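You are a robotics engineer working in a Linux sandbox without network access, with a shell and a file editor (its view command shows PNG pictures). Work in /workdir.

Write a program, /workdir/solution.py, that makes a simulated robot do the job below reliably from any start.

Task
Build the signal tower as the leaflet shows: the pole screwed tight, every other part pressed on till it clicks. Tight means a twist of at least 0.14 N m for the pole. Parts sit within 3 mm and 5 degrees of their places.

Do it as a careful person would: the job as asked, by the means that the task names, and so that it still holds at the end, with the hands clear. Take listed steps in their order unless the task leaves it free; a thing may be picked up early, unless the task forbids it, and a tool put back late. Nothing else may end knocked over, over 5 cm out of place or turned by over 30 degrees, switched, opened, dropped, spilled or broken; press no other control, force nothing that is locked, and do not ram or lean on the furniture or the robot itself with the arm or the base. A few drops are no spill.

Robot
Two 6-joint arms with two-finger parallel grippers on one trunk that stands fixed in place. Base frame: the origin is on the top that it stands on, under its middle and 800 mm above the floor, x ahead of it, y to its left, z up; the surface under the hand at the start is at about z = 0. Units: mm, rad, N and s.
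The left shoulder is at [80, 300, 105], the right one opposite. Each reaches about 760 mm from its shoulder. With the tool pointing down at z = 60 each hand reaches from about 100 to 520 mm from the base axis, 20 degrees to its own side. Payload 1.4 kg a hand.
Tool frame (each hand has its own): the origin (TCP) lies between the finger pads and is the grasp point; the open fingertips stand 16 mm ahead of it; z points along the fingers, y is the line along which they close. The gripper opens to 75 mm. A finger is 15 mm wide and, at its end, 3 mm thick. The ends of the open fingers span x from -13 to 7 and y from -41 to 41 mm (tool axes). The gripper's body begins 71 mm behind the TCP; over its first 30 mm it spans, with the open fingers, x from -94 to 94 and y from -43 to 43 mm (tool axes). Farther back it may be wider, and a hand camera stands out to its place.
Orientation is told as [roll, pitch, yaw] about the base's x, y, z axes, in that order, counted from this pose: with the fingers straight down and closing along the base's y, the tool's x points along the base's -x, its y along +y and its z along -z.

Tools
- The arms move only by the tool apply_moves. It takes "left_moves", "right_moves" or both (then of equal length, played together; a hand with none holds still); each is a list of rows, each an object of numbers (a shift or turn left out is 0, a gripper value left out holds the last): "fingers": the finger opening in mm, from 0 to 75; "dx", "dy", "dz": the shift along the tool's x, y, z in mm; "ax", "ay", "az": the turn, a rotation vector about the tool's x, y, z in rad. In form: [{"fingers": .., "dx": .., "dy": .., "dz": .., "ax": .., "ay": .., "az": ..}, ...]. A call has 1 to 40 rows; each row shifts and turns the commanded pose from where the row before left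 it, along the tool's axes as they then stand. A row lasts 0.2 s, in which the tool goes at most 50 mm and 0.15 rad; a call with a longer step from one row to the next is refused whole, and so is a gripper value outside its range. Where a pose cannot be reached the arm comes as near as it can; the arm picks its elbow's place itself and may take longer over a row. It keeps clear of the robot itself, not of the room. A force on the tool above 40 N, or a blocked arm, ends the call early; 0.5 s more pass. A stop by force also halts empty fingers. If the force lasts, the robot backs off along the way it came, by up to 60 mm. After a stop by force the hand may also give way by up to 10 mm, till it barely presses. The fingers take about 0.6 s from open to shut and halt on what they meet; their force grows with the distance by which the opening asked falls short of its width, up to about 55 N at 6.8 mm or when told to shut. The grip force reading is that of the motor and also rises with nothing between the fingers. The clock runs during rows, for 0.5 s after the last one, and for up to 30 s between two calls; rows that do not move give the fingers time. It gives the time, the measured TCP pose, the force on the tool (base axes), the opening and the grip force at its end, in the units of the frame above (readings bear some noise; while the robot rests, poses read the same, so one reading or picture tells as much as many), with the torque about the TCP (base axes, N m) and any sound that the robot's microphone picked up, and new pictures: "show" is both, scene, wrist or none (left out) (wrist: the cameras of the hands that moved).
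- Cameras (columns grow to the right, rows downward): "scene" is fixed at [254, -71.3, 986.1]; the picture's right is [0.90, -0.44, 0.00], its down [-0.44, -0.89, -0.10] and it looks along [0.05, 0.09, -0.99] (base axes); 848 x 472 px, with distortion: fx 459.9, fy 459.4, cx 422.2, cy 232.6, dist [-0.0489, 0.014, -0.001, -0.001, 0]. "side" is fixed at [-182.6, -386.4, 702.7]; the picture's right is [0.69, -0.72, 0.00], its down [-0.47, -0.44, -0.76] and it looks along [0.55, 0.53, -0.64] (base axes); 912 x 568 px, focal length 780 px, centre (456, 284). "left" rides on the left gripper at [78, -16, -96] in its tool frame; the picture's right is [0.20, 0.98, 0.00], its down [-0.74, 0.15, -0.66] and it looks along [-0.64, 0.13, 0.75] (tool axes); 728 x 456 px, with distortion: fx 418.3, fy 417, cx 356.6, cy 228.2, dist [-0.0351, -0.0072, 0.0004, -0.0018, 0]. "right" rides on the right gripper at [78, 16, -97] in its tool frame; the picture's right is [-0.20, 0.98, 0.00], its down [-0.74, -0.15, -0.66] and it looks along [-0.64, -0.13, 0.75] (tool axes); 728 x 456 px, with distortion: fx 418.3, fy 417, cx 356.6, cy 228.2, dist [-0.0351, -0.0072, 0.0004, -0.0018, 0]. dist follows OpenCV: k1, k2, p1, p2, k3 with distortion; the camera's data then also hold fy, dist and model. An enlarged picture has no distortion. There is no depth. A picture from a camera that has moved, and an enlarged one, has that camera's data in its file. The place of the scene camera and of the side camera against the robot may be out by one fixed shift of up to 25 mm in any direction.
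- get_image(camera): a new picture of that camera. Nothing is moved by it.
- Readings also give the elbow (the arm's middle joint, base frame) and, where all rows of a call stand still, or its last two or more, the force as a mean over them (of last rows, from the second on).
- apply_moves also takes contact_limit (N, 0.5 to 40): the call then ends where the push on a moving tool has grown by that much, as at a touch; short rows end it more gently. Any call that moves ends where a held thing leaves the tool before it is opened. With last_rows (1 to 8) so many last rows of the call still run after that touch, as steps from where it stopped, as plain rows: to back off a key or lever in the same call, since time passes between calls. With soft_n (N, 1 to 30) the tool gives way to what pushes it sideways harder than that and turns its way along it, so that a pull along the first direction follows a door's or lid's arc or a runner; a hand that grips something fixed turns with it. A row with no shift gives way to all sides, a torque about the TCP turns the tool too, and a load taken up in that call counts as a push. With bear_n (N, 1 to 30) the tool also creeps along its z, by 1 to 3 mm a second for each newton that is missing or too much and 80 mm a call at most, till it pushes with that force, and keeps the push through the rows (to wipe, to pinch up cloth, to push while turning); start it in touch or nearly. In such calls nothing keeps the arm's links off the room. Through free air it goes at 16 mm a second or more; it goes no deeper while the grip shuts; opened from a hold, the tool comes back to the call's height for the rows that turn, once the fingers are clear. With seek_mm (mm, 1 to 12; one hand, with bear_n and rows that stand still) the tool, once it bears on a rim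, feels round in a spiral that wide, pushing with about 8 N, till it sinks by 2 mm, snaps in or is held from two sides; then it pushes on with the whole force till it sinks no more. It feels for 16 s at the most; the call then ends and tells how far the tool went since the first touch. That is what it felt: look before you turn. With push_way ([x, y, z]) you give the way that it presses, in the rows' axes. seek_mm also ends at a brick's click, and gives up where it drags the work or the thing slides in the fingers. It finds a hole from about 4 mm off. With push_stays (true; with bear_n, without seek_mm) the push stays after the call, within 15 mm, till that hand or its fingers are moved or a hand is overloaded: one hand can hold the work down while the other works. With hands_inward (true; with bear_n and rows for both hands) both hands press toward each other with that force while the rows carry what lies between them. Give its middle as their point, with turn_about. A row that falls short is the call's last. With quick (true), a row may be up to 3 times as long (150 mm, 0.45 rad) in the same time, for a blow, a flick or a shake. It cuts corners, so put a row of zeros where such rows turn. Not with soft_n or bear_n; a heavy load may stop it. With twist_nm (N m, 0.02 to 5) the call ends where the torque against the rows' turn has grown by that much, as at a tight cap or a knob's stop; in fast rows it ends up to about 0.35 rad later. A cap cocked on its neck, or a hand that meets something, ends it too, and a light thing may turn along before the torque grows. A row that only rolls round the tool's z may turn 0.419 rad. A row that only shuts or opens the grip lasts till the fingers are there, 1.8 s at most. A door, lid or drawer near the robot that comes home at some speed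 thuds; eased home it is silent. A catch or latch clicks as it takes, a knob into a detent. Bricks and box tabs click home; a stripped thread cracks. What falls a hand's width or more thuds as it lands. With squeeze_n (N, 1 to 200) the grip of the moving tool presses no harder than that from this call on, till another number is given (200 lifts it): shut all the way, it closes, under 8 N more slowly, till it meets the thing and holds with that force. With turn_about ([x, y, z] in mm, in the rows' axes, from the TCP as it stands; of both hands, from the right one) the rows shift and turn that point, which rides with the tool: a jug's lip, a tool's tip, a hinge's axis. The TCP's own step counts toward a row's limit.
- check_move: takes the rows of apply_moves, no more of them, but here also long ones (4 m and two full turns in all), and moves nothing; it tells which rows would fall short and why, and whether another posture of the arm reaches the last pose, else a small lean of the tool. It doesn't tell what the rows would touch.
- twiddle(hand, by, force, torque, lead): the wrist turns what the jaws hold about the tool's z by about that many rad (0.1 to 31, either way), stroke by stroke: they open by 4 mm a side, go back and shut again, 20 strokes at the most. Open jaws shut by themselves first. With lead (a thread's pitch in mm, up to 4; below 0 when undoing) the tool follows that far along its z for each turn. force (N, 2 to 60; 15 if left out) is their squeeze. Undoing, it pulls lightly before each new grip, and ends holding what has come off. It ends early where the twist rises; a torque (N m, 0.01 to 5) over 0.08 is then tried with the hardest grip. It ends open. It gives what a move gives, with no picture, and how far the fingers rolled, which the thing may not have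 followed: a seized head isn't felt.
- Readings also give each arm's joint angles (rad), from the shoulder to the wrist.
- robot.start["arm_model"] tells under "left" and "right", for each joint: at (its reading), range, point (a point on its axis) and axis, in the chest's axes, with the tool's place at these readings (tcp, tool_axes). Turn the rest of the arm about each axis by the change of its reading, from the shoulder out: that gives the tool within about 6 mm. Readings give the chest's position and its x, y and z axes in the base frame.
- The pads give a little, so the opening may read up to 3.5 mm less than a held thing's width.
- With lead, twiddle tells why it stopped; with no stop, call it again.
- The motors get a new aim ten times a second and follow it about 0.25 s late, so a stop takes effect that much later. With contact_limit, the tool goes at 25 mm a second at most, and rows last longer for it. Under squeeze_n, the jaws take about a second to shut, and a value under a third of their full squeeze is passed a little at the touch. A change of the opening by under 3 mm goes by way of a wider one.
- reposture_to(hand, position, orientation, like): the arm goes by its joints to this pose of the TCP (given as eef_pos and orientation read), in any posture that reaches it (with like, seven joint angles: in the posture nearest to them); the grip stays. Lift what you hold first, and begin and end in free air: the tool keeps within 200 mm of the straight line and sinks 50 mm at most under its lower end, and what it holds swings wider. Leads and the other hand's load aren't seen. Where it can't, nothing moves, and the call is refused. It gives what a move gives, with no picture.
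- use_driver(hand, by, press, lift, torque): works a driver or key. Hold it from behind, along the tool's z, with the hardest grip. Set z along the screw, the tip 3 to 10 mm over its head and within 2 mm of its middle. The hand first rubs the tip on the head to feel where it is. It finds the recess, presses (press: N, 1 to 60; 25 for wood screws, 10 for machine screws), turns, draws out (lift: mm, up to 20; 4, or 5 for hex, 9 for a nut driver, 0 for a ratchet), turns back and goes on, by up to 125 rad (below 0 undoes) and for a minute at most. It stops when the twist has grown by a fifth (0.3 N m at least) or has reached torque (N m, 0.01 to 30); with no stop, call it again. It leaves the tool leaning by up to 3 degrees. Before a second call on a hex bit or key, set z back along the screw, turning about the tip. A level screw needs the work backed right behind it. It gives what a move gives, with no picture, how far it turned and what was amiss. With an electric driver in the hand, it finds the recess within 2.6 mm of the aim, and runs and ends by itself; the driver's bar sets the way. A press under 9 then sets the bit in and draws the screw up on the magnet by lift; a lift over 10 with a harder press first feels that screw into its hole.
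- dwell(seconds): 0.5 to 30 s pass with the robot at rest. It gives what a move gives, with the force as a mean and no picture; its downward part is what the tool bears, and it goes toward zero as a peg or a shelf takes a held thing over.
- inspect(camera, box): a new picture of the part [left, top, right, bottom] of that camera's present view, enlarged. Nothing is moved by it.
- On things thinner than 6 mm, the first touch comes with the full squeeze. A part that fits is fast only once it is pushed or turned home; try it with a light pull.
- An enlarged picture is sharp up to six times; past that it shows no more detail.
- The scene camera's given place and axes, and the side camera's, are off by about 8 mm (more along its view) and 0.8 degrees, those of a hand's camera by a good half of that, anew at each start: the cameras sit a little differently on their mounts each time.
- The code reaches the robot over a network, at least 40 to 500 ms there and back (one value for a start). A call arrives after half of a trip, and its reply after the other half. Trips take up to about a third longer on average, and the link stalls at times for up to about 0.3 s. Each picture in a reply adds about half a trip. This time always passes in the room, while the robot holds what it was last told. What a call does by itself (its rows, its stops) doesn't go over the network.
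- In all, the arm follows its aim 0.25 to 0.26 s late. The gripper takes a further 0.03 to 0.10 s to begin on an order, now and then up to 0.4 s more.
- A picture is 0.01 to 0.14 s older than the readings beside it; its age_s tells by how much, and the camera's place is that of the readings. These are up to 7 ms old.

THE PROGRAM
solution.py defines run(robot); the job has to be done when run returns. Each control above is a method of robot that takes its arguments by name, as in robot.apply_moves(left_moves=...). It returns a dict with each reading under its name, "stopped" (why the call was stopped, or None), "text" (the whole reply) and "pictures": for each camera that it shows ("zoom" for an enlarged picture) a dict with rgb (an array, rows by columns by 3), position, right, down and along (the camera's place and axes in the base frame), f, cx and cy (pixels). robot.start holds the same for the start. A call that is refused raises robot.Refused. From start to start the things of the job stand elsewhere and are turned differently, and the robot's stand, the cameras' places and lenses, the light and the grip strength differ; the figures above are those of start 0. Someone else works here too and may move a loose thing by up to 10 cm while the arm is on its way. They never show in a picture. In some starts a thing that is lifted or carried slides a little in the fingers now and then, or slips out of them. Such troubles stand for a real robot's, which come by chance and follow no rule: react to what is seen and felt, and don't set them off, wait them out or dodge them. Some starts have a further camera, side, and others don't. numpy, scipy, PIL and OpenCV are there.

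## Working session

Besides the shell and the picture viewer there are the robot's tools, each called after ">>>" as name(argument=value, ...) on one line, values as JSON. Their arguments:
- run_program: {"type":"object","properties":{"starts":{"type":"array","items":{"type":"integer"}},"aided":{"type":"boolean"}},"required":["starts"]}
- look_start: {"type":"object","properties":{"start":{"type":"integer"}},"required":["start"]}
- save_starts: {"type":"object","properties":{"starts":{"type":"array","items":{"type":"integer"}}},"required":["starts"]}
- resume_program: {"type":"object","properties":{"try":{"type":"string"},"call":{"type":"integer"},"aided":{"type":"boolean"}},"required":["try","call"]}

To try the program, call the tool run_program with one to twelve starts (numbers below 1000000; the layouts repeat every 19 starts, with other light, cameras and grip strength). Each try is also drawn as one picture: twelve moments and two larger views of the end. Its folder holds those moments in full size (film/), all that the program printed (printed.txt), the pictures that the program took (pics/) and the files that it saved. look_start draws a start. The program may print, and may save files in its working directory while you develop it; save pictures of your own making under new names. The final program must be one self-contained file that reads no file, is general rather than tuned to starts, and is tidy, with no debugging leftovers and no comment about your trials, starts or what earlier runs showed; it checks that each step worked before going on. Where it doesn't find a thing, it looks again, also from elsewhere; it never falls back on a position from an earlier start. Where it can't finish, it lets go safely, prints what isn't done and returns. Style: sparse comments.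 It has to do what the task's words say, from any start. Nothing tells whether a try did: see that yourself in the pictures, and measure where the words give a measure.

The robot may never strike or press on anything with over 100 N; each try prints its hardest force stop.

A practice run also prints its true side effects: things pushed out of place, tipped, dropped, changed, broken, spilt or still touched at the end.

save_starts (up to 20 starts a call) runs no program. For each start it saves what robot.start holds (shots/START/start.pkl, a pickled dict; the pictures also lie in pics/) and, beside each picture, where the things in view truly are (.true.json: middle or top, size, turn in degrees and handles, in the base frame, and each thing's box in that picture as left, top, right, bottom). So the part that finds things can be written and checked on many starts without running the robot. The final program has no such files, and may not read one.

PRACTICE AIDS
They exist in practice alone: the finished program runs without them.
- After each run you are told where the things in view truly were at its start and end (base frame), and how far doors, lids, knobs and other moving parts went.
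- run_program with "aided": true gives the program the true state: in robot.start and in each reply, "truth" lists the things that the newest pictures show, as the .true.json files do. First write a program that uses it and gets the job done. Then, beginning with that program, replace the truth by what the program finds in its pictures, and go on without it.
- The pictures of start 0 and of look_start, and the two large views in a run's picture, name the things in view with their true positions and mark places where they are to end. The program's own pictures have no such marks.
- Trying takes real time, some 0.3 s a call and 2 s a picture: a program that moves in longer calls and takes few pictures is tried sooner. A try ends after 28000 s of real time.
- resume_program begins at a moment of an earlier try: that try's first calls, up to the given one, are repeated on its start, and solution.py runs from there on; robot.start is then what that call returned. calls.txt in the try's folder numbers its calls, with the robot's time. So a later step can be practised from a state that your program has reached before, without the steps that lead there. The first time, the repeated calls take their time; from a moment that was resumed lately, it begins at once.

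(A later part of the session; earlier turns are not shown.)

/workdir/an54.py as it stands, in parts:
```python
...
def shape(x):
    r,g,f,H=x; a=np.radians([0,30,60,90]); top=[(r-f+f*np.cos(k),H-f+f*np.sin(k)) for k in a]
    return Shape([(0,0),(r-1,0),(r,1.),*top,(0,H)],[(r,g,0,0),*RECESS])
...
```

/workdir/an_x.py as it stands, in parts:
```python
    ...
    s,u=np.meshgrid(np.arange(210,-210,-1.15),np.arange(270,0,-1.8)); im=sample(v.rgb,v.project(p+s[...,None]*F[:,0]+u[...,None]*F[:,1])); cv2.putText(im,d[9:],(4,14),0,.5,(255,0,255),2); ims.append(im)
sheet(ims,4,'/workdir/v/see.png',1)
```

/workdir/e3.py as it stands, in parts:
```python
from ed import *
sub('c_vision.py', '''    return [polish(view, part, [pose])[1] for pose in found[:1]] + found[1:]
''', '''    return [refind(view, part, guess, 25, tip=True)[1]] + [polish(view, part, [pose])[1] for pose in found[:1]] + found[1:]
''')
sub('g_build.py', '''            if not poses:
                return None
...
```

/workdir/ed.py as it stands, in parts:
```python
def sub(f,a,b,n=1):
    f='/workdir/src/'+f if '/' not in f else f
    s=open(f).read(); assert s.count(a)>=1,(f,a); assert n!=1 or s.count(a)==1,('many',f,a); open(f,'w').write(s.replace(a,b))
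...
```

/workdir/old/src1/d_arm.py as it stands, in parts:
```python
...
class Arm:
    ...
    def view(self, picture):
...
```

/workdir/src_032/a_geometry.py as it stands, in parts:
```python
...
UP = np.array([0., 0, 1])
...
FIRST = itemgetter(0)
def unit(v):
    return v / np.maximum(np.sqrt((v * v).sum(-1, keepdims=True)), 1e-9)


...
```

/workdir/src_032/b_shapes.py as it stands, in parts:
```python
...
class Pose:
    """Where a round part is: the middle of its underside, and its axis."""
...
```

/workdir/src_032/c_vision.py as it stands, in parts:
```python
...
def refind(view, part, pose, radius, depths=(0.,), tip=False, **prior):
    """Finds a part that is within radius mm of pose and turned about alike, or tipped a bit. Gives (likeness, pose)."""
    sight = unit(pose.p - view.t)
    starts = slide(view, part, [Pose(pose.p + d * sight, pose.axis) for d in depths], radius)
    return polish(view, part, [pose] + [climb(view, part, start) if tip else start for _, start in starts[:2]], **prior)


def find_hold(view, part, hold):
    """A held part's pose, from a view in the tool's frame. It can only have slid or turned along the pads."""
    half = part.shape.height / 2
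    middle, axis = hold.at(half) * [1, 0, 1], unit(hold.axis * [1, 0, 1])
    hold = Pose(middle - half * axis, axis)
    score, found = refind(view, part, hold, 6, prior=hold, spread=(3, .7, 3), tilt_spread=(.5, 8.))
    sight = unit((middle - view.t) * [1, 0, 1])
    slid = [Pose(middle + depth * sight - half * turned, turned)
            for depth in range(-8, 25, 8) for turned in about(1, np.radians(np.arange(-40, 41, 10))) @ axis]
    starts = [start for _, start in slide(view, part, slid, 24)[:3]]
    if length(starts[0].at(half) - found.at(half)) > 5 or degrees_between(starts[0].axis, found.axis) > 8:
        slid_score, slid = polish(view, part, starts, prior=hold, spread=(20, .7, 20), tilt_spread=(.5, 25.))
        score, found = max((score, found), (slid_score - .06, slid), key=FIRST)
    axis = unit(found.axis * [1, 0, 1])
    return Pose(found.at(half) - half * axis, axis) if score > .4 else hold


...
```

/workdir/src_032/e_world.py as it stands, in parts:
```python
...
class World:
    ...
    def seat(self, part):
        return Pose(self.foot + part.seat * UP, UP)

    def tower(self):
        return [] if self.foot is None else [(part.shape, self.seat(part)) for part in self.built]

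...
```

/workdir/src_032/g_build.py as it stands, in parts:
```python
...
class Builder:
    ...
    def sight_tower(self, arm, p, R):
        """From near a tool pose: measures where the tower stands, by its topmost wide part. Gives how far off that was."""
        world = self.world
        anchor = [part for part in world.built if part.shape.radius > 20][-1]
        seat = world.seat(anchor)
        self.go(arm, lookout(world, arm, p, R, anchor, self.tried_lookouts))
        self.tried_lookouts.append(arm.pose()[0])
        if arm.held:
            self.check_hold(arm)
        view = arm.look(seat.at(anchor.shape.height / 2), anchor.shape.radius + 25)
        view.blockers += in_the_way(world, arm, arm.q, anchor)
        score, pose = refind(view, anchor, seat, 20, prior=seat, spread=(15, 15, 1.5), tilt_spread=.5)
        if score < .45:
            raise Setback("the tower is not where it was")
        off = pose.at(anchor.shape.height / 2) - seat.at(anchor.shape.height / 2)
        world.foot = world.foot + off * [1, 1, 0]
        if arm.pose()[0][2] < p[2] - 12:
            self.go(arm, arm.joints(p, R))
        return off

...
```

```bash
cd /workdir && export OMP_NUM_THREADS=1 OPENBLAS_NUM_THREADS=1 && cat > /tmp/e.py <<'EOF'
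from ed import *
sub('c_vision.py','''def find_hold(view, part, hold):''','''def find_seated(view, part, seat):
    """Finds a part of the tower. Gives (likeness, pose). Its distance is the least sure, so several are tried."""
    def near(spot):
        prior = Pose(np.r_[spot[:2], seat.p[2]], UP)
        return refind(view, part, prior, 20, prior=prior, spread=(15, 15, 1.5), tilt_spread=.5)

    first, away = near(seat.p), unit((seat.p - view.t) * [1, 1, 0])
    return max([first] + [near(first[1].p + step * away) for step in (-8, 8)], key=FIRST)


def find_hold(view, part, hold):''')
sub('g_build.py','''        score, pose = refind(view, anchor, seat, 20, prior=seat, spread=(15, 15, 1.5), tilt_spread=.5)
''','''        score, pose = find_seated(view, anchor, seat)
''')
EOF
python /tmp/e.py; n=$(grep -n "no longer there" runs/033_start104/trace.txt | head -1 | cut -d: -f1); sed -n "$((n-26)),$((n+26))p" runs/033_start104/trace.txt | grep -v "^  #" | sed -E 's/ +/ /g; s/\[ /[/g; s/ \]/]/g' | cut -c1-190; grep -h "refind pole" runs/033*/trace.txt | awk '{print $(NF-2)}' | sort | tr '\n' ' '
```

```text
 view 33 refind pole 1.1s [0.9 -0.5 2.7] turned 0.2 edges 0.60 like 0.60
 view 33 refind pole 2.2s [0.8 -0.5 2.9] turned 0.3 edges 0.60 like 0.60
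 view 34 refind pole 0.4s [-0.3 -0. -0.1] turned 0.1 edges 0.76 like 0.76
 view 34 hold [-0.3 -0.1 -0.1] slant 90.1 -> 90.2 y -0.0 edges 0.76
 view 35 search pole 4.0s [(0.68, 90), (0.68, 90), (0.57, 59), (0.49, 16), (0.47, 31)]
 view 35 refind pole 1.3s [4.2 -0.4 1.9] turned 0.2 edges 0.68 like 0.68
 view 36 search pole 4.1s [(0.65, 89), (0.65, 89), (0.48, 81), (0.45, 20), (0.44, 89)]
 view 36 refind pole 1.2s [-0.6 -0.5 -0.9] turned 1.0 edges 0.65 like 0.65
 inspect pole (array([203.9, 99.3, 14.7]), 89, array([3.9, -0.7, 2.4])) truth (array([200., 100., 12.]), 90)
 plan pole 3.1s right slant 50.0 [-29.1 0. 34.4] q [73. 12. 121. 9. -8. -10.] pick [0.] mount [3.2] None
 view 37 refind pole 0.8s [-2.2 -2.1 -1.3] turned 0.2 edges -0.03 like -0.03
 view 37 refind pole 1.5s [-5.2 -1.1 -15.5] turned 23.6 edges 0.21 like 0.21
!!!! putting on the pole: it is no longer there
 survey view 38 19s foot [278.6 16.8 0.] leaflet [521. 14. 0.] gain (1.024+0.002j)
 terminal unit 0.70 [379 168] 3 | green lamp 0.55 [545 255] 90 | green lens 0.83 [484 -227] 0 | yellow lamp 0.61 [454 316] 92 | yellow lens 0.69 [192 -122] 89 | red lamp 0.69 [280 135] 3 | r
 view 39 search pole 4.3s [(0.74, 91), (0.74, 91), (0.62, 63), (0.62, 64), (0.52, 63)]
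 view 39 refind pole 1.0s [5.4 2. -2.] turned 4.8 edges 0.73 like 0.73
 inspect pole (array([178.9, 196.9, 21.9]), 91, array([5.3, 1.7, 0.6])) truth (array([170., 193., 13.]), 90)
 plan pole 3.6s right slant 50.0 [-29.1 0. 34.4] q [69. 35. 85. 32. 31. 43.] pick [0.4] mount [3.2] None
 view 40 refind pole 0.6s [2.4 1. -0.1] turned 0.7 edges 0.80 like 0.80
 view 41 refind pole 0.5s [-2.3 0.4 1.7] turned 0.4 edges 0.75 like 0.75
 view 41 hold [-2.3 -2.4 1.7] slant 49.8 -> 49.7 y 0.2 edges 0.75
 view 42 refind pole 0.5s [-0.8 0.1 0.8] turned 0.4 edges 0.85 like 0.85
 view 42 hold [-0.7 -0.2 0.9] slant 49.7 -> 50.1 y 0.0 edges 0.73
 view 43 refind foot 0.5s [1. 1.5 -0.5] turned 0.2 edges 0.95 like 0.94
-0.03 0.21 0.43 0.43 0.44 0.46 0.58 0.60 0.60 0.60 0.60 0.61 0.61 0.61 0.61 0.61 0.63 0.63 0.65 0.65 0.65 0.66 0.68 0.68 0.68 0.69 0.69 0.70 0.72 0.72 0.73 0.73 0.73 0.74 0.74 0.74 0.74 0.75 0.75 0.76 0.76 0.76 0.76 0.77 0.78 0.78 0.78 0.80 0.80 0.80 0.80 0.81 0.82 0.83 0.83 0.83 0.84 0.85 
```

```bash
cd /workdir && export OMP_NUM_THREADS=1 OPENBLAS_NUM_THREADS=1 && cat > pics.py <<'EOF'
# pics.py RUNDIR first last [cols] : hand-camera zooms of a plain run
import sys,glob,json,cv2,numpy as np
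d,a,b=sys.argv[1],int(sys.argv[2]),int(sys.argv[3]); cols=int(sys.argv[4]) if len(sys.argv)>4 else 4; ims=[]
for f in sorted(glob.glob(f'runs/{d}/pics/*.png')):
    n=int(f.split('/')[-1].split('_')[0])
    if a<=n<=b and 'scene' not in f:
        im=cv2.imread(f)
        if im.shape[1]!=728: continue
        im=cv2.resize(im,(364,228),interpolation=cv2.INTER_AREA); cv2.putText(im,f.split('/')[-1][:-4],(4,16),0,.55,(255,0,255),2); ims.append(im)
while len(ims)%cols: ims.append(0*ims[0])
cv2.imwrite('v/see.png',np.vstack([np.hstack(ims[i:i+cols]) for i in range(0,len(ims),cols)]))
EOF
sed -n 76,150p runs/032_start101/calls.txt | awk '{printf "%s:%s:%s ",$1,int($2),substr($4,1,3)}'; python pics.py 032_start101 78 150
```

```text
76:149:ins 77:149:ins 78:150:ins 79:154:get 80:154:ins 81:155:ins 82:155:ins 83:156:ins 84:164:app 85:165:rep 86:165:ins 87:177:che 88:179:app 89:179:rep 90:180:ins 91:181:che 92:182:app 93:184:app 94:186:app 95:187:app 96:187:che 97:189:app 98:189:ins 99:194:app 100:195:rep 101:196:app 102:198:app 103:198:che 104:200:app 105:206:app 106:206:rep 107:207:get 108:207:ins 109:208:ins 110:209:ins 111:209:ins 112:234:app 113:235:rep 114:235:ins 115:251:app 116:252:rep 117:259:app 118:260:rep 119:260:ins 120:269:app 121:270:rep 122:270:ins 123:288:app 124:289:rep 125:295:app 126:296:rep 127:296:ins 128:325:app 129:325:rep 130:326:che 131:331:app 132:332:rep 133:332:ins 134:338:app 135:338:che 136:340:app 137:346:app 138:347:rep 139:347:get 140:348:ins 141:349:ins 142:349:ins 143:350:ins 144:359:app 145:360:rep 146:360:ins 147:375:app 148:376:rep 149:383:app 150:384:rep 
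```

View /workdir/v/see.png

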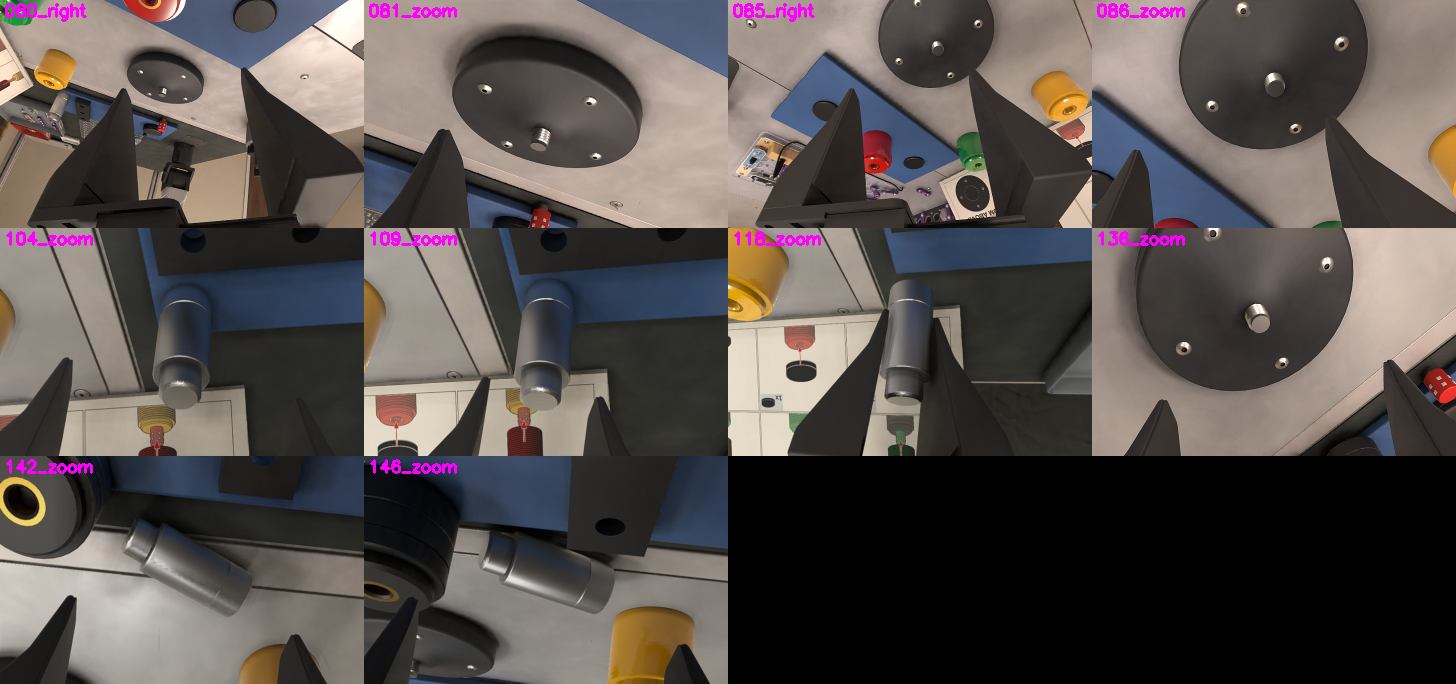

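```bash
cd /workdir && ls && cat mk.sh && ./mk.sh && wc -l solution.py && diff -r src src_032 | head -80
```

```text
__pycache__
an21.py
an22.py
an23.py
an24.py
an25.py
an26.py
an27.py
an28.py
an29.py
an30.py
an31.py
an32.py
an33.py
an34.py
an35.py
an36.py
an37.py
an38.py
an39.py
an40.py
an41.py
an42.py
an43.py
an44.py
an45.py
an46.py
an47.py
an48.py
an49.py
an50.py
an51.py
an52.py
an53.py
an54.py
an55.py
an56.py
an57.py
an58.py
an59.py
an60.py
an61.py
an62.py
an63.py
an64.py
an65.py
an66.py
an67.py
an68.py
an_b.py
an_corner.py
an_cover.py
an_end.py
an_end2.py
an_flip.py
an_foot.py
an_foot2.py
an_foot3.py
an_hold.py
an_hollow.py
an_hollow2.py
an_home.py
an_insp.py
an_lost.py
an_near.py
an_plan2.py
an_plan3.py
an_plans.py
an_self.py
an_self2.py
an_self3.py
an_self4.py
an_self5.py
an_self6.py
an_self7.py
an_sight.py
an_sight2.py
an_sight3.py
an_sv.py
an_sv2.py
an_sv3.py
an_x.py
blocks.pkl
cal.pkl
cal0.pkl
cal2.pkl
cal3.pkl
cal4.pkl
cand16.pkl
cover_groups.pkl
covers.pkl
data.py
e1.py
e2.py
e3.py
e4.py
e5.py
e6.py
ed.py
exp_self.py
exp_self2.py
exp_self3.py
exp_self4.py
f0.txt
fake.py
fits.pkl
foot_A.pkl
foot_A.txt
foot_C.pkl
footviews.pkl
hand.pkl
lib.py
mk.sh
off.py
old
p0.txt
p1.txt
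pics
pics.py
pol1.pkl
pol5.pkl
runs
see.py
shifts.pkl
shots
show.py
sightviews.pkl
solution.py
src
src_025
src_027
src_030
src_031
src_032
start0
tips.pkl
tools.py
tops.pkl
tr.sh
v
#!/bin/bash
# mk.sh extra files...
cd /workdir; cat src/[a-w]_*.py "$@" > solution.py; python3 -m py_compile solution.py
1717 solution.py
diff -r src/c_vision.py src_032/c_vision.py
255,264d254
< def find_seated(view, part, seat):
<     """Finds a part of the tower. Gives (likeness, pose). Its distance is the least sure, so several are tried."""
<     def near(spot):
<         prior = Pose(np.r_[spot[:2], seat.p[2]], UP)
<         return refind(view, part, prior, 20, prior=prior, spread=(15, 15, 1.5), tilt_spread=.5)
< 
<     first, away = near(seat.p), unit((seat.p - view.t) * [1, 1, 0])
<     return max([first] + [near(first[1].p + step * away) for step in (-8, 8)], key=FIRST)
< 
< 
diff -r src/g_build.py src_032/g_build.py
265c265
<         score, pose = find_seated(view, anchor, seat)
---
>         score, pose = refind(view, anchor, seat, 20, prior=seat, spread=(15, 15, 1.5), tilt_spread=.5)
```

```bash
cd /workdir && sed -n 1,420p solution.py
```

```text
"""Builds the signal tower: screws the pole onto the foot, then presses the other parts on in the leaflet's order."""
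import re
from copy import copy
from dataclasses import dataclass
from functools import lru_cache
from operator import itemgetter

import cv2
import numpy as np
from scipy import ndimage
from scipy.optimize import least_squares
from scipy.spatial.transform import Rotation

UP = np.array([0., 0, 1])
DOWN = np.diag([-1., 1, -1])
FIRST = itemgetter(0)


def unit(v):
    return v / np.maximum(np.sqrt((v * v).sum(-1, keepdims=True)), 1e-9)


def length(v):
    return np.linalg.norm(v, axis=-1)


def rot(v):
    return Rotation.from_rotvec(np.reshape(v, (-1, 3))).as_matrix().reshape(np.shape(v) + (3,))


def rotvec(R):
    return Rotation.from_matrix(R).as_rotvec()


def about(axis, angle):
    return rot(np.multiply.outer(angle, np.eye(3)[axis]))


def heading(angle):
    return np.stack([np.cos(angle), np.sin(angle), 0 * angle], -1)


def bearing(v):
    return np.arctan2(v[..., 1], v[..., 0])


def grid(*values):
    """All combinations of the values, as one flat array for each."""
    return [g.ravel() for g in np.meshgrid(*values, indexing="ij")]


def frame_of(axis):
    x, y, z = axis
    sign = 1. if z >= 0 else -1.
    a = -1 / (sign + z)
    return np.array([[1 + sign * x * x * a, x * y * a, x], [sign * x * y * a, sign + y * y * a, y], [-sign * x, -y, z]])


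def degrees_between(a, b):
    return np.degrees(np.arccos(np.clip(a @ b, -1, 1)))


def turn_between(a, b):
    return rot(unit(np.cross(a, b)) * np.radians(degrees_between(a, b)))


class Setback(Exception):
    """A step did not work; it may on another try."""


# ---------------------------------------------------------------- kinematics

class Chain:
    """One arm. Joint angles: swing, shoulder, elbow, wrist pitch, wrist side, roll."""
    LOW = np.array([-2.3, -1.3, .42, -1.536, -1.4, -2.059])
    HIGH = np.array([2.3, 2., 2.95, 1.536, 1.4, 2.059])
    OFFSET, UPPER, FORE, BEND, WRIST = 20., 264., np.hypot(245, 60), np.arctan2(60, 245), 74.
    TOOL = np.array([44., 0, 166.3])

    def __init__(self, base):
        self.base = base

    def links(self, q):
        """Shoulder, elbow, wrist, the crossing of the last two axes, TCP; and the tool's axes."""
        out = heading(q[..., 0])
        def along(angle):
            return out * np.sin(angle)[..., None] + UP * np.cos(angle)[..., None]
        pitch = q[..., 1] + q[..., 2] + q[..., 3]
        shoulder = self.base + self.OFFSET * out
        elbow = shoulder + self.UPPER * along(q[..., 1])
        wrist = elbow + self.FORE * along(q[..., 1] + q[..., 2] - self.BEND)
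        cross = wrist + self.WRIST * along(pitch)
        R = about(2, q[..., 0]) @ about(1, pitch - np.pi) @ about(0, q[..., 4]) @ about(2, q[..., 5]) @ DOWN
        return shoulder, elbow, wrist, cross, cross + R @ self.TOOL, R

    def pose(self, q):
        return self.links(q)[4:]

    def joints(self, p, R):
        """Joint angles of tool poses, NaN where they are out of reach."""
        w = p - R @ self.TOOL - self.base
        swing = bearing(w)
        M = about(2, -swing) @ R @ DOWN
        pitch = np.arctan2(M[..., 0, 2], M[..., 2, 2]) + np.pi
        r = np.hypot(w[..., 0], w[..., 1]) - self.OFFSET - self.WRIST * np.sin(pitch)
        z = w[..., 2] - self.WRIST * np.cos(pitch)
        c = (r ** 2 + z ** 2 - self.UPPER ** 2 - self.FORE ** 2) / (2 * self.UPPER * self.FORE)
        knee = np.arccos(np.where(abs(c) < 1, c, np.nan))
        lift = np.arctan2(r, z) - np.arctan2(self.FORE * np.sin(knee), self.UPPER + self.FORE * np.cos(knee))
        return np.stack([swing, lift, knee + self.BEND, pitch - lift - knee - self.BEND,
                         -np.arcsin(np.clip(M[..., 1, 2], -1, 1)), np.arctan2(M[..., 1, 0], M[..., 1, 1])], -1)

    def jacobian(self, q, point):
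        """Motion of a point that rides with the tool (rows 0 to 2) and its turn (rows 3 to 5) for each joint."""
        shoulder, elbow, wrist, cross, _, R = self.links(q)
        side = heading(q[0] + np.pi / 2)
        axes = np.array([UP, side, side, side, np.cross(side, unit(wrist - cross)), -R[:, 2]])
        return np.c_[np.cross(axes, point - np.array([self.base, shoulder, elbow, wrist, cross, cross])), axes].T


# ---------------------------------------------------------------- shapes

class Shape:
    """A round part: its outline (radius, height) from bottom to top, and the circles that show on it.

    A circle is (radius, height, and the slopes in degrees of the two faces that must look at the camera).
    Lower than bare it lacks the part's colour.
    """

    def __init__(self, outline, circles, bulk=None, bare=-1):
        self.outline = np.array(outline, float)
        self.circles = np.array(circles, float)
        self.radius, self.height = self.outline.max(0)
        self.bulk, self.bare = bulk or [(self.radius, self.height)], bare
        d = unit(np.diff(self.outline, axis=0))
        self.normals = np.c_[d[:, 1], -d[:, 0]]

    def inside(self, X, margin):
        z = X[..., 2]
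        r = np.interp(z, self.outline[1:-1, 1], self.outline[1:-1, 0])
        return (z > -margin) & (z < self.height + margin) & (np.hypot(X[..., 0], X[..., 1]) < r + margin)

    @lru_cache(maxsize=None)
    def samples(self, step):
        """Points on the rings, with the normals of the faces that meet there; and points on the walls."""
        corners = [(*p, a, b, False) for p, a, b in zip(self.outline[1:-1], self.normals[:-1], self.normals[1:])
                   if a[0] * b[1] > a[1] * b[0]]
        drawn = [(r, z, *heading(np.radians(slopes))[:, :2], True) for r, z, *slopes in self.circles]
        rings = []
        for r, z, a, b, always in corners + drawn:
            out = heading(np.linspace(0, 2 * np.pi, max(12, int(2 * np.pi * r / step)), endpoint=False))
            rings.append((r * out + z * UP, np.cross(UP, out), a[0] * out + a[1] * UP, b[0] * out + b[1] * UP,
                          np.full(len(out), always)))
        walls = [(*(p + (i + .5) / count * (q - p)), *n) for p, q, n in zip(self.outline, self.outline[1:], self.normals)
                 if n[0] > .3 for count in [int(np.linalg.norm(q - p) / step + .3)] for i in range(count)]
        return [np.concatenate(column) for column in zip(*rings)], np.reshape(walls, (-1, 4))

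    def edges(self, eye, step):
        """Points and tangents of the edges seen from eye, all in the shape's own frame."""
        (X, T, A, B, always), walls = self.samples(1.25 ** round(np.log(step) / np.log(1.25)))
        sight = unit(eye - X)
        a, b = (sight * A).sum(1), (sight * B).sum(1)
        shown = np.where(always, np.minimum(a, b) > .05, a * b < 0)
        r, z, nr, nz = np.tile(walls.T, 2)[..., None]
        c = (r - nz * (eye[2] - z) / nr)[:, 0] / max(np.hypot(eye[0], eye[1]), 1e-6)
        out = heading(bearing(eye) + np.arccos(np.clip(c, -1, 1)) * np.repeat([-1, 1], len(walls)))
        X, T = np.vstack([X[shown], (r * out + z * UP)[abs(c) < 1]]), np.vstack([T[shown], (nr * UP - nz * out)[abs(c) < 1]])
        depths = 1.5 * ((2 * self.radius + self.height) / 1.5) ** (np.arange(13)[:, None] / 13)
        seen = ~self.inside(X[:, None] + unit(eye - X)[:, None] * depths, -.25).any(1)
        return X[seen], T[seen]


FOOT = Shape([(0, 0), (60, 0), (60, 14), (59.4, 15.4), (58, 16), (5.5, 22), (5.5, 33), (4.8, 34), (0, 34)],
             [(4.8, 34, 40, 90), (5.3, 22, 0, 80), (59.6, 15, 0, 80)], bulk=[(60, 17), (30, 20), (6, 34)])
SCREWS = 43.7 * heading(np.arange(4) * np.pi / 2) + 20.9 * UP
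POLE = Shape([(0, 0), (11.6, 0), (12.35, .9), (12.35, 49.7), (11.9, 50), (8.9, 50), (8.9, 60.4), (7.4, 62), (0, 62)],
             [(12.3, 14.3, 0, 0), (12.15, 49.9, 0, 90), (7.4, 62, 45, 90), (12, .4, -90, 0), (6.5, 0, -90, -90)])
SOCKET = [(8.4, 0, 90, 90), (6.25, 0, 90, 90), (20.8, -1.6, 0, 45)]
RECESS = [(24.1, .5, -90, 0), (21.3, 0, -90, -90)]
TERMINAL = Shape([(0, 0), (23.9, 0), (24.75, .9), (24.7, 31.2), (23.9, 32), (20.85, 32), (20.85, 36.4), (19.2, 38), (0, 38)],
                 [*np.add(SOCKET, [0, 38, 0, 0]), (24.7, 31.2, 0, 45), (24.75, 13.5, 0, 0), (24.7, 24.3, 0, 0), RECESS[0],
                  (9.3, 0, -90, -90)])
LENS = Shape([(0, 0), (23.7, 0), (24.5, .9), (24.5, 41.6), (24.1, 42), (20.8, 42), (20.8, 46.4), (19.2, 48), (0, 48)],
             [*np.add(SOCKET, [0, 48, 0, 0]), (24.25, 41.9, 0, 90), (20.85, 42, 0, 90), *RECESS])
LAMP = Shape([(0, 0), (3.2, 0), (4.6, 1.5), (4.6, 9), (8.45, 9), (8.45, 30), (7.4, 31), (0, 31)],
             [(8.25, 30.5, 0, 90), (8.45, 9, -90, 0)], bare=8.9)
COVER = Shape([(0, 0), (23.85, 0), (24.85, 1), (24.85, 15), (24.6, 16), (23.85, 16.7), (22.85, 17), (0, 17)],
              [(24.85, 8.45, 0, 0), *RECESS])


@dataclass(frozen=True)
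class Part:
    """A piece of the tower, and the height of its underside there."""
    name: str
    shape: Shape
    colour: str
    seat: float


BASE = Part("foot", FOOT, "black", 0)
STACK = [Part("pole", POLE, "metal", 23), Part("terminal unit", TERMINAL, "black", 73),
         Part("green lamp", LAMP, "green", 102.5), Part("green lens", LENS, "green", 106),
         Part("yellow lamp", LAMP, "yellow", 144.5), Part("yellow lens", LENS, "yellow", 148),
         Part("red lamp", LAMP, "red", 186.5), Part("red lens", LENS, "red", 190), Part("top cover", COVER, "black", 232)]


@dataclass
class Pose:
    """Where a round part is: the middle of its underside, and its axis."""
    p: np.ndarray
    axis: np.ndarray

    def at(self, height):
        return self.p + height * self.axis

    def out_of(self, p, R):
        return Pose(p + R @ self.p, R @ self.axis)

    def within(self, p, R):
        return Pose((self.p - p) @ R, self.axis @ R)

    @property
    def tilt(self):
        return degrees_between(self.axis, UP)


def solid(shape, pose, margin=1.):
    return lambda X: shape.inside((X - pose.p) @ frame_of(pose.axis), margin)


# Along the tool's z: the x of a finger's slanted edge, and the finger's thickness. Its straight edge is at x = 7.
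FINGER_Z = np.array([-71., -55, -42, -35, -20, 0, 16])
FINGER_X = np.array([-96., -94, -66, -55, -39, -17, -6])
FINGER_THICK = np.array([30., 30, 28, 24, 16, 9, 3])
FINGER_EDGE = 7.
PAD_EDGE = np.array([(5.3, 0, 15), (-5.7, 0, 15), (-17.8, 0, 1.5), (-28, 0, -11)])
TIP = np.array([0., 0, 15])


def in_fingers(X, opening, margin):
    x, y, z = X[..., 0], abs(X[..., 1]) - opening / 2, X[..., 2]
    return ((z < FINGER_Z[-1] + margin) & (x < FINGER_EDGE + margin) & (x > np.interp(z, FINGER_Z, FINGER_X) - margin)
            & (y > -margin) & (y < np.interp(z, FINGER_Z, FINGER_THICK) + margin))


# ---------------------------------------------------------------- vision

HUES = {"red": (358, 12), "yellow": (43, 8), "green": (135, 22), "blue": (217, 12)}
ROUND = heading(np.arange(0, 6.28, .2))


def ramp(x, zero, one):
    return np.clip((x - zero) / (one - zero), 0, 1)


def sample(image, u):
    """The image's values at a list or a table of picture points."""
    values = cv2.remap(image, np.float32(u).reshape(len(u), -1, 2), None, cv2.INTER_LINEAR)
    return values.reshape(u.shape[:-1] + image.shape[2:])


def doubled(n):
    """Directions with twice their angle, so that opposite ones count alike."""
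    return np.float32(np.c_[n[:, 0] ** 2 - n[:, 1] ** 2, 2 * n[:, 0] * n[:, 1]])


def camera_pose(picture):
    u, _, v = np.linalg.svd(np.array([picture["right"], picture["down"], picture["along"]]).T)
    return np.array(picture["position"], float), u @ v


class Eye:
    """A camera without distortion, and the solids known to block its sight."""

    def __init__(self, picture, t, R, blockers=()):
        self.t, self.R, self.blockers = t, R, list(blockers)
        self.f = np.array([picture["f"], picture.get("fy", picture["f"])])
        self.c = np.array([picture["cx"], picture["cy"]])
        self.size = np.array(picture["rgb"].shape[1::-1])

    def project(self, X):
        c = (X - self.t) @ self.R
        return self.f * c[..., :2] / np.maximum(c[..., 2:], 1) + self.c

    def on_level(self, u, z):
        d = np.concatenate([(u - self.c) / self.f, np.ones(u.shape[:-1] + (1,))], -1) @ self.R.T
        return self.t + d * (z - self.t[2]) / np.minimum(d[..., 2:], -.05)

    def scale(self, X):
        return self.f[0] / max((X - self.t) @ self.R[:, 2], 1)

    def holds(self, u, margin=4):
        return ((u > margin) & (u < self.size - margin)).all(-1)

    def sees(self, X):
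        seen = self.holds(self.project(X))
        if not self.blockers:
            return seen
        rays = X[:, None] + unit(self.t - X)[:, None] * np.r_[0:60:2., 60:300:4.][:, None]
        ahead = (rays - self.t) @ self.R[:, 2] > 20
        for blocker in self.blockers:
            seen &= ~(blocker(rays) & ahead).any(1)
        return seen

    def outline(self, shape, pose, step):
        F = frame_of(pose.axis)
        X, T = shape.edges((self.t - pose.p) @ F, step)
        return X @ F.T + pose.p, T @ F.T

    def share_seen(self, shape, pose):
        return self.sees(self.outline(shape, pose, 4.)[0]).mean()

    def trace(self, X, T):
        """Picture points and picture normals of edge points with tangents."""
        u = self.project(X)
        d = unit(self.project(X + .1 * T) - u)
        return u, np.c_[-d[:, 1], d[:, 0]]

    def pull(self, X, n):
        """How far the picture of each point X moves along n for a shift of X."""
        c = (X - self.t) @ self.R
        return np.c_[n * self.f, -(n * self.f * c[:, :2]).sum(1) / c[:, 2]] / c[:, 2:] @ self.R.T


class View(Eye):
    """A picture; grain tells the direction of the edge at each pixel."""

    def __init__(self, picture, t, R, blockers=()):
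        super().__init__(picture, t, R, blockers)
        self.rgb, self.tints = picture["rgb"], {}
        if np.any(picture.get("dist", 0)):
            K = np.array([[self.f[0], 0, self.c[0]], [0, self.f[1], self.c[1]], [0, 0, 1]])
            self.rgb = cv2.undistort(self.rgb, K, np.array(picture["dist"], float))
        self.tone = cv2.GaussianBlur(np.sqrt(self.rgb.astype(np.float32) + 10), (0, 0), .8)
        gx, gy = cv2.Sobel(self.tone, -1, 1, 0) / 8, cv2.Sobel(self.tone, -1, 0, 1) / 8
        self.contrast = (gx * gx + gy * gy).sum(2, keepdims=True)
        self.grain = np.dstack([(gx * gx - gy * gy).sum(2), 2 * (gx * gy).sum(2)]) / (self.contrast + .01)

    def tint(self, colour):
        """How surely each pixel has a colour, from 0 to 1."""
        if colour not in self.tints:
            hue, saturation, value = cv2.split(cv2.cvtColor(self.rgb.astype(np.float32), cv2.COLOR_RGB2HSV))
            chroma = saturation * value / (value + 40)
            if colour in HUES:
                middle, width = HUES[colour]
                tint = ramp(chroma, .14, .3) * ramp(abs((hue - middle + 180) % 360 - 180), width + 8, width)
            elif colour == "brass":
                tint = ramp(self.tone[..., 0] - self.tone[..., 2], .8, 1.8)
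            elif colour == "rough":
                tint = self.contrast[..., 0] / (self.contrast[..., 0] + .1)
            elif colour == "black":
                tint = ramp(chroma, .3, .18) * ramp(value, 150, 110)
            else:
                tint = np.maximum(ramp(chroma, .3, .18), self.tint("blue"))
            self.tints[colour] = tint
        return self.tints[colour]

    def snap(self, u, n, reach):
        """Offset along n from u to the likeliest edge, and that edge's strength."""
        s = np.arange(-np.ceil(reach) - 1, np.ceil(reach) + 1.01, .5)
        across = u[:, None] + n[:, None] * s[:, None]
        t = np.c_[-n[:, 1], n[:, 0]][:, None]
        line = np.mean([cv2.remap(self.tone, (across + k * t).astype(np.float32), None, cv2.INTER_LINEAR,
                                  borderMode=cv2.BORDER_REPLICATE) for k in (-1.5, 0, 1.5)], 0)
        g = np.linalg.norm(line[:, 2:] - line[:, :-2], axis=2)
        before, g, after, s = g[:, :-2], g[:, 1:-1], g[:, 2:], s[2:-2]
        peak = (g >= after) & (g > before)
        best = np.arange(len(u)), (peak * g / (g + .4) * np.exp(-.8 * (s / reach) ** 2)).argmax(1)
        a, b, c, peak = before[best], g[best], after[best], peak[best]
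        return s[best[1]] + peak * .25 * (a - c) / np.minimum(a - 2 * b + c, -1e-6), b * peak


def robust_step(J, off, strength, reach, prior, prior_off):
    x = np.zeros(J.shape[1])
    for _ in range(5):
        w = strength ** 2 / (strength ** 2 + .02) / (1 + ((off - J @ x) / (.35 * reach)) ** 2) * 60 / len(off) / reach ** 2
        x = np.linalg.solve((J.T * w) @ J + prior, J.T @ (w * off) + prior @ prior_off)
    return x


def fit(view, shape, pose, reach=2.5, prior=None, spread=(30., 30., 30.), tilt_spread=20.):
    """Pulls the shape's edges onto the picture's; the spreads tell how far it may stray from the prior pose."""
    prior, half, k = prior or pose, shape.height / 2, view.scale(pose.at(shape.height / 2))
    weight = np.diag(np.r_[spread, np.radians(np.resize(tilt_spread, 2))] ** -2.)
    for mm in np.r_[np.geomspace(reach, .5, 7), .4, .4]:
        X, T = view.outline(shape, pose, max(.7, 4 / k))
        seen = view.sees(X)
        if seen.sum() < max(12, .25 * len(X)):
            break
        X, T, F, px = X[seen], T[seen], frame_of(pose.axis), max(mm * k, 1.5)
        u, n = view.trace(X, T)
        off, strength = view.snap(u, n, px)
        a = view.pull(X, n)
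        x = robust_step(np.c_[a, np.cross(X - pose.at(half), a) @ F[:, :2]], off, strength, px, weight,
                        np.r_[prior.at(half) - pose.at(half), np.cross(pose.axis, prior.axis) @ F[:, :2]])
        axis = rot(F[:, :2] @ x[3:]) @ pose.axis
        pose = Pose(pose.at(half) + x[:3] - half * axis, axis)
    return pose


def sketch(view, part, pose, step):
    """What a part should look like: edge points with their normals, and (colour, weight, points) for its faces."""
    shape, F, k = part.shape, frame_of(pose.axis), view.scale(pose.p)
    X, T = view.outline(shape, pose, step)
    body = view.project(X[(X - pose.p) @ pose.axis > shape.bare])
    rim = body[np.argmax(ROUND[:, :2] @ body.T, 1)]
    middle, facing = rim.mean(0), unit(view.t - pose.p) @ pose.axis
    faces = [(part.colour, .6, np.vstack([middle + share * (rim - middle) for share in (.4, .6, .8)]))]
    if part.colour in HUES:
        faces.append((part.colour, -.5, rim + 3.5 * k * unit(rim - middle)))
    if part.colour == "black" and shape is not FOOT and facing > .3:
        rings = view.project(pose.at(shape.height) + np.multiply.outer([7.6, 12, 14, 16, 18, 20], ROUND @ F.T))
        faces.append(("brass", .3 if shape is TERMINAL else -.3, rings[0]))
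        faces += [("rough", -1., np.vstack(rings[1:]))] * (shape is COVER)
    if shape is POLE and abs(facing) < .6:
        height, across = grid(np.arange(3, 49, step), (-8, -4, 4, 8))
        sheen = pose.at(height[:, None]) + across[:, None] * unit(np.cross(view.t - pose.p, pose.axis))
        X, T = np.vstack([X, sheen]), np.vstack([T, 0 * sheen + pose.axis])
    if shape is COVER and .2 < facing < .96:
        out = heading(bearing((view.t - pose.p) @ F) + np.arange(-1.3, 1.3, step / shape.radius)) @ F.T
```

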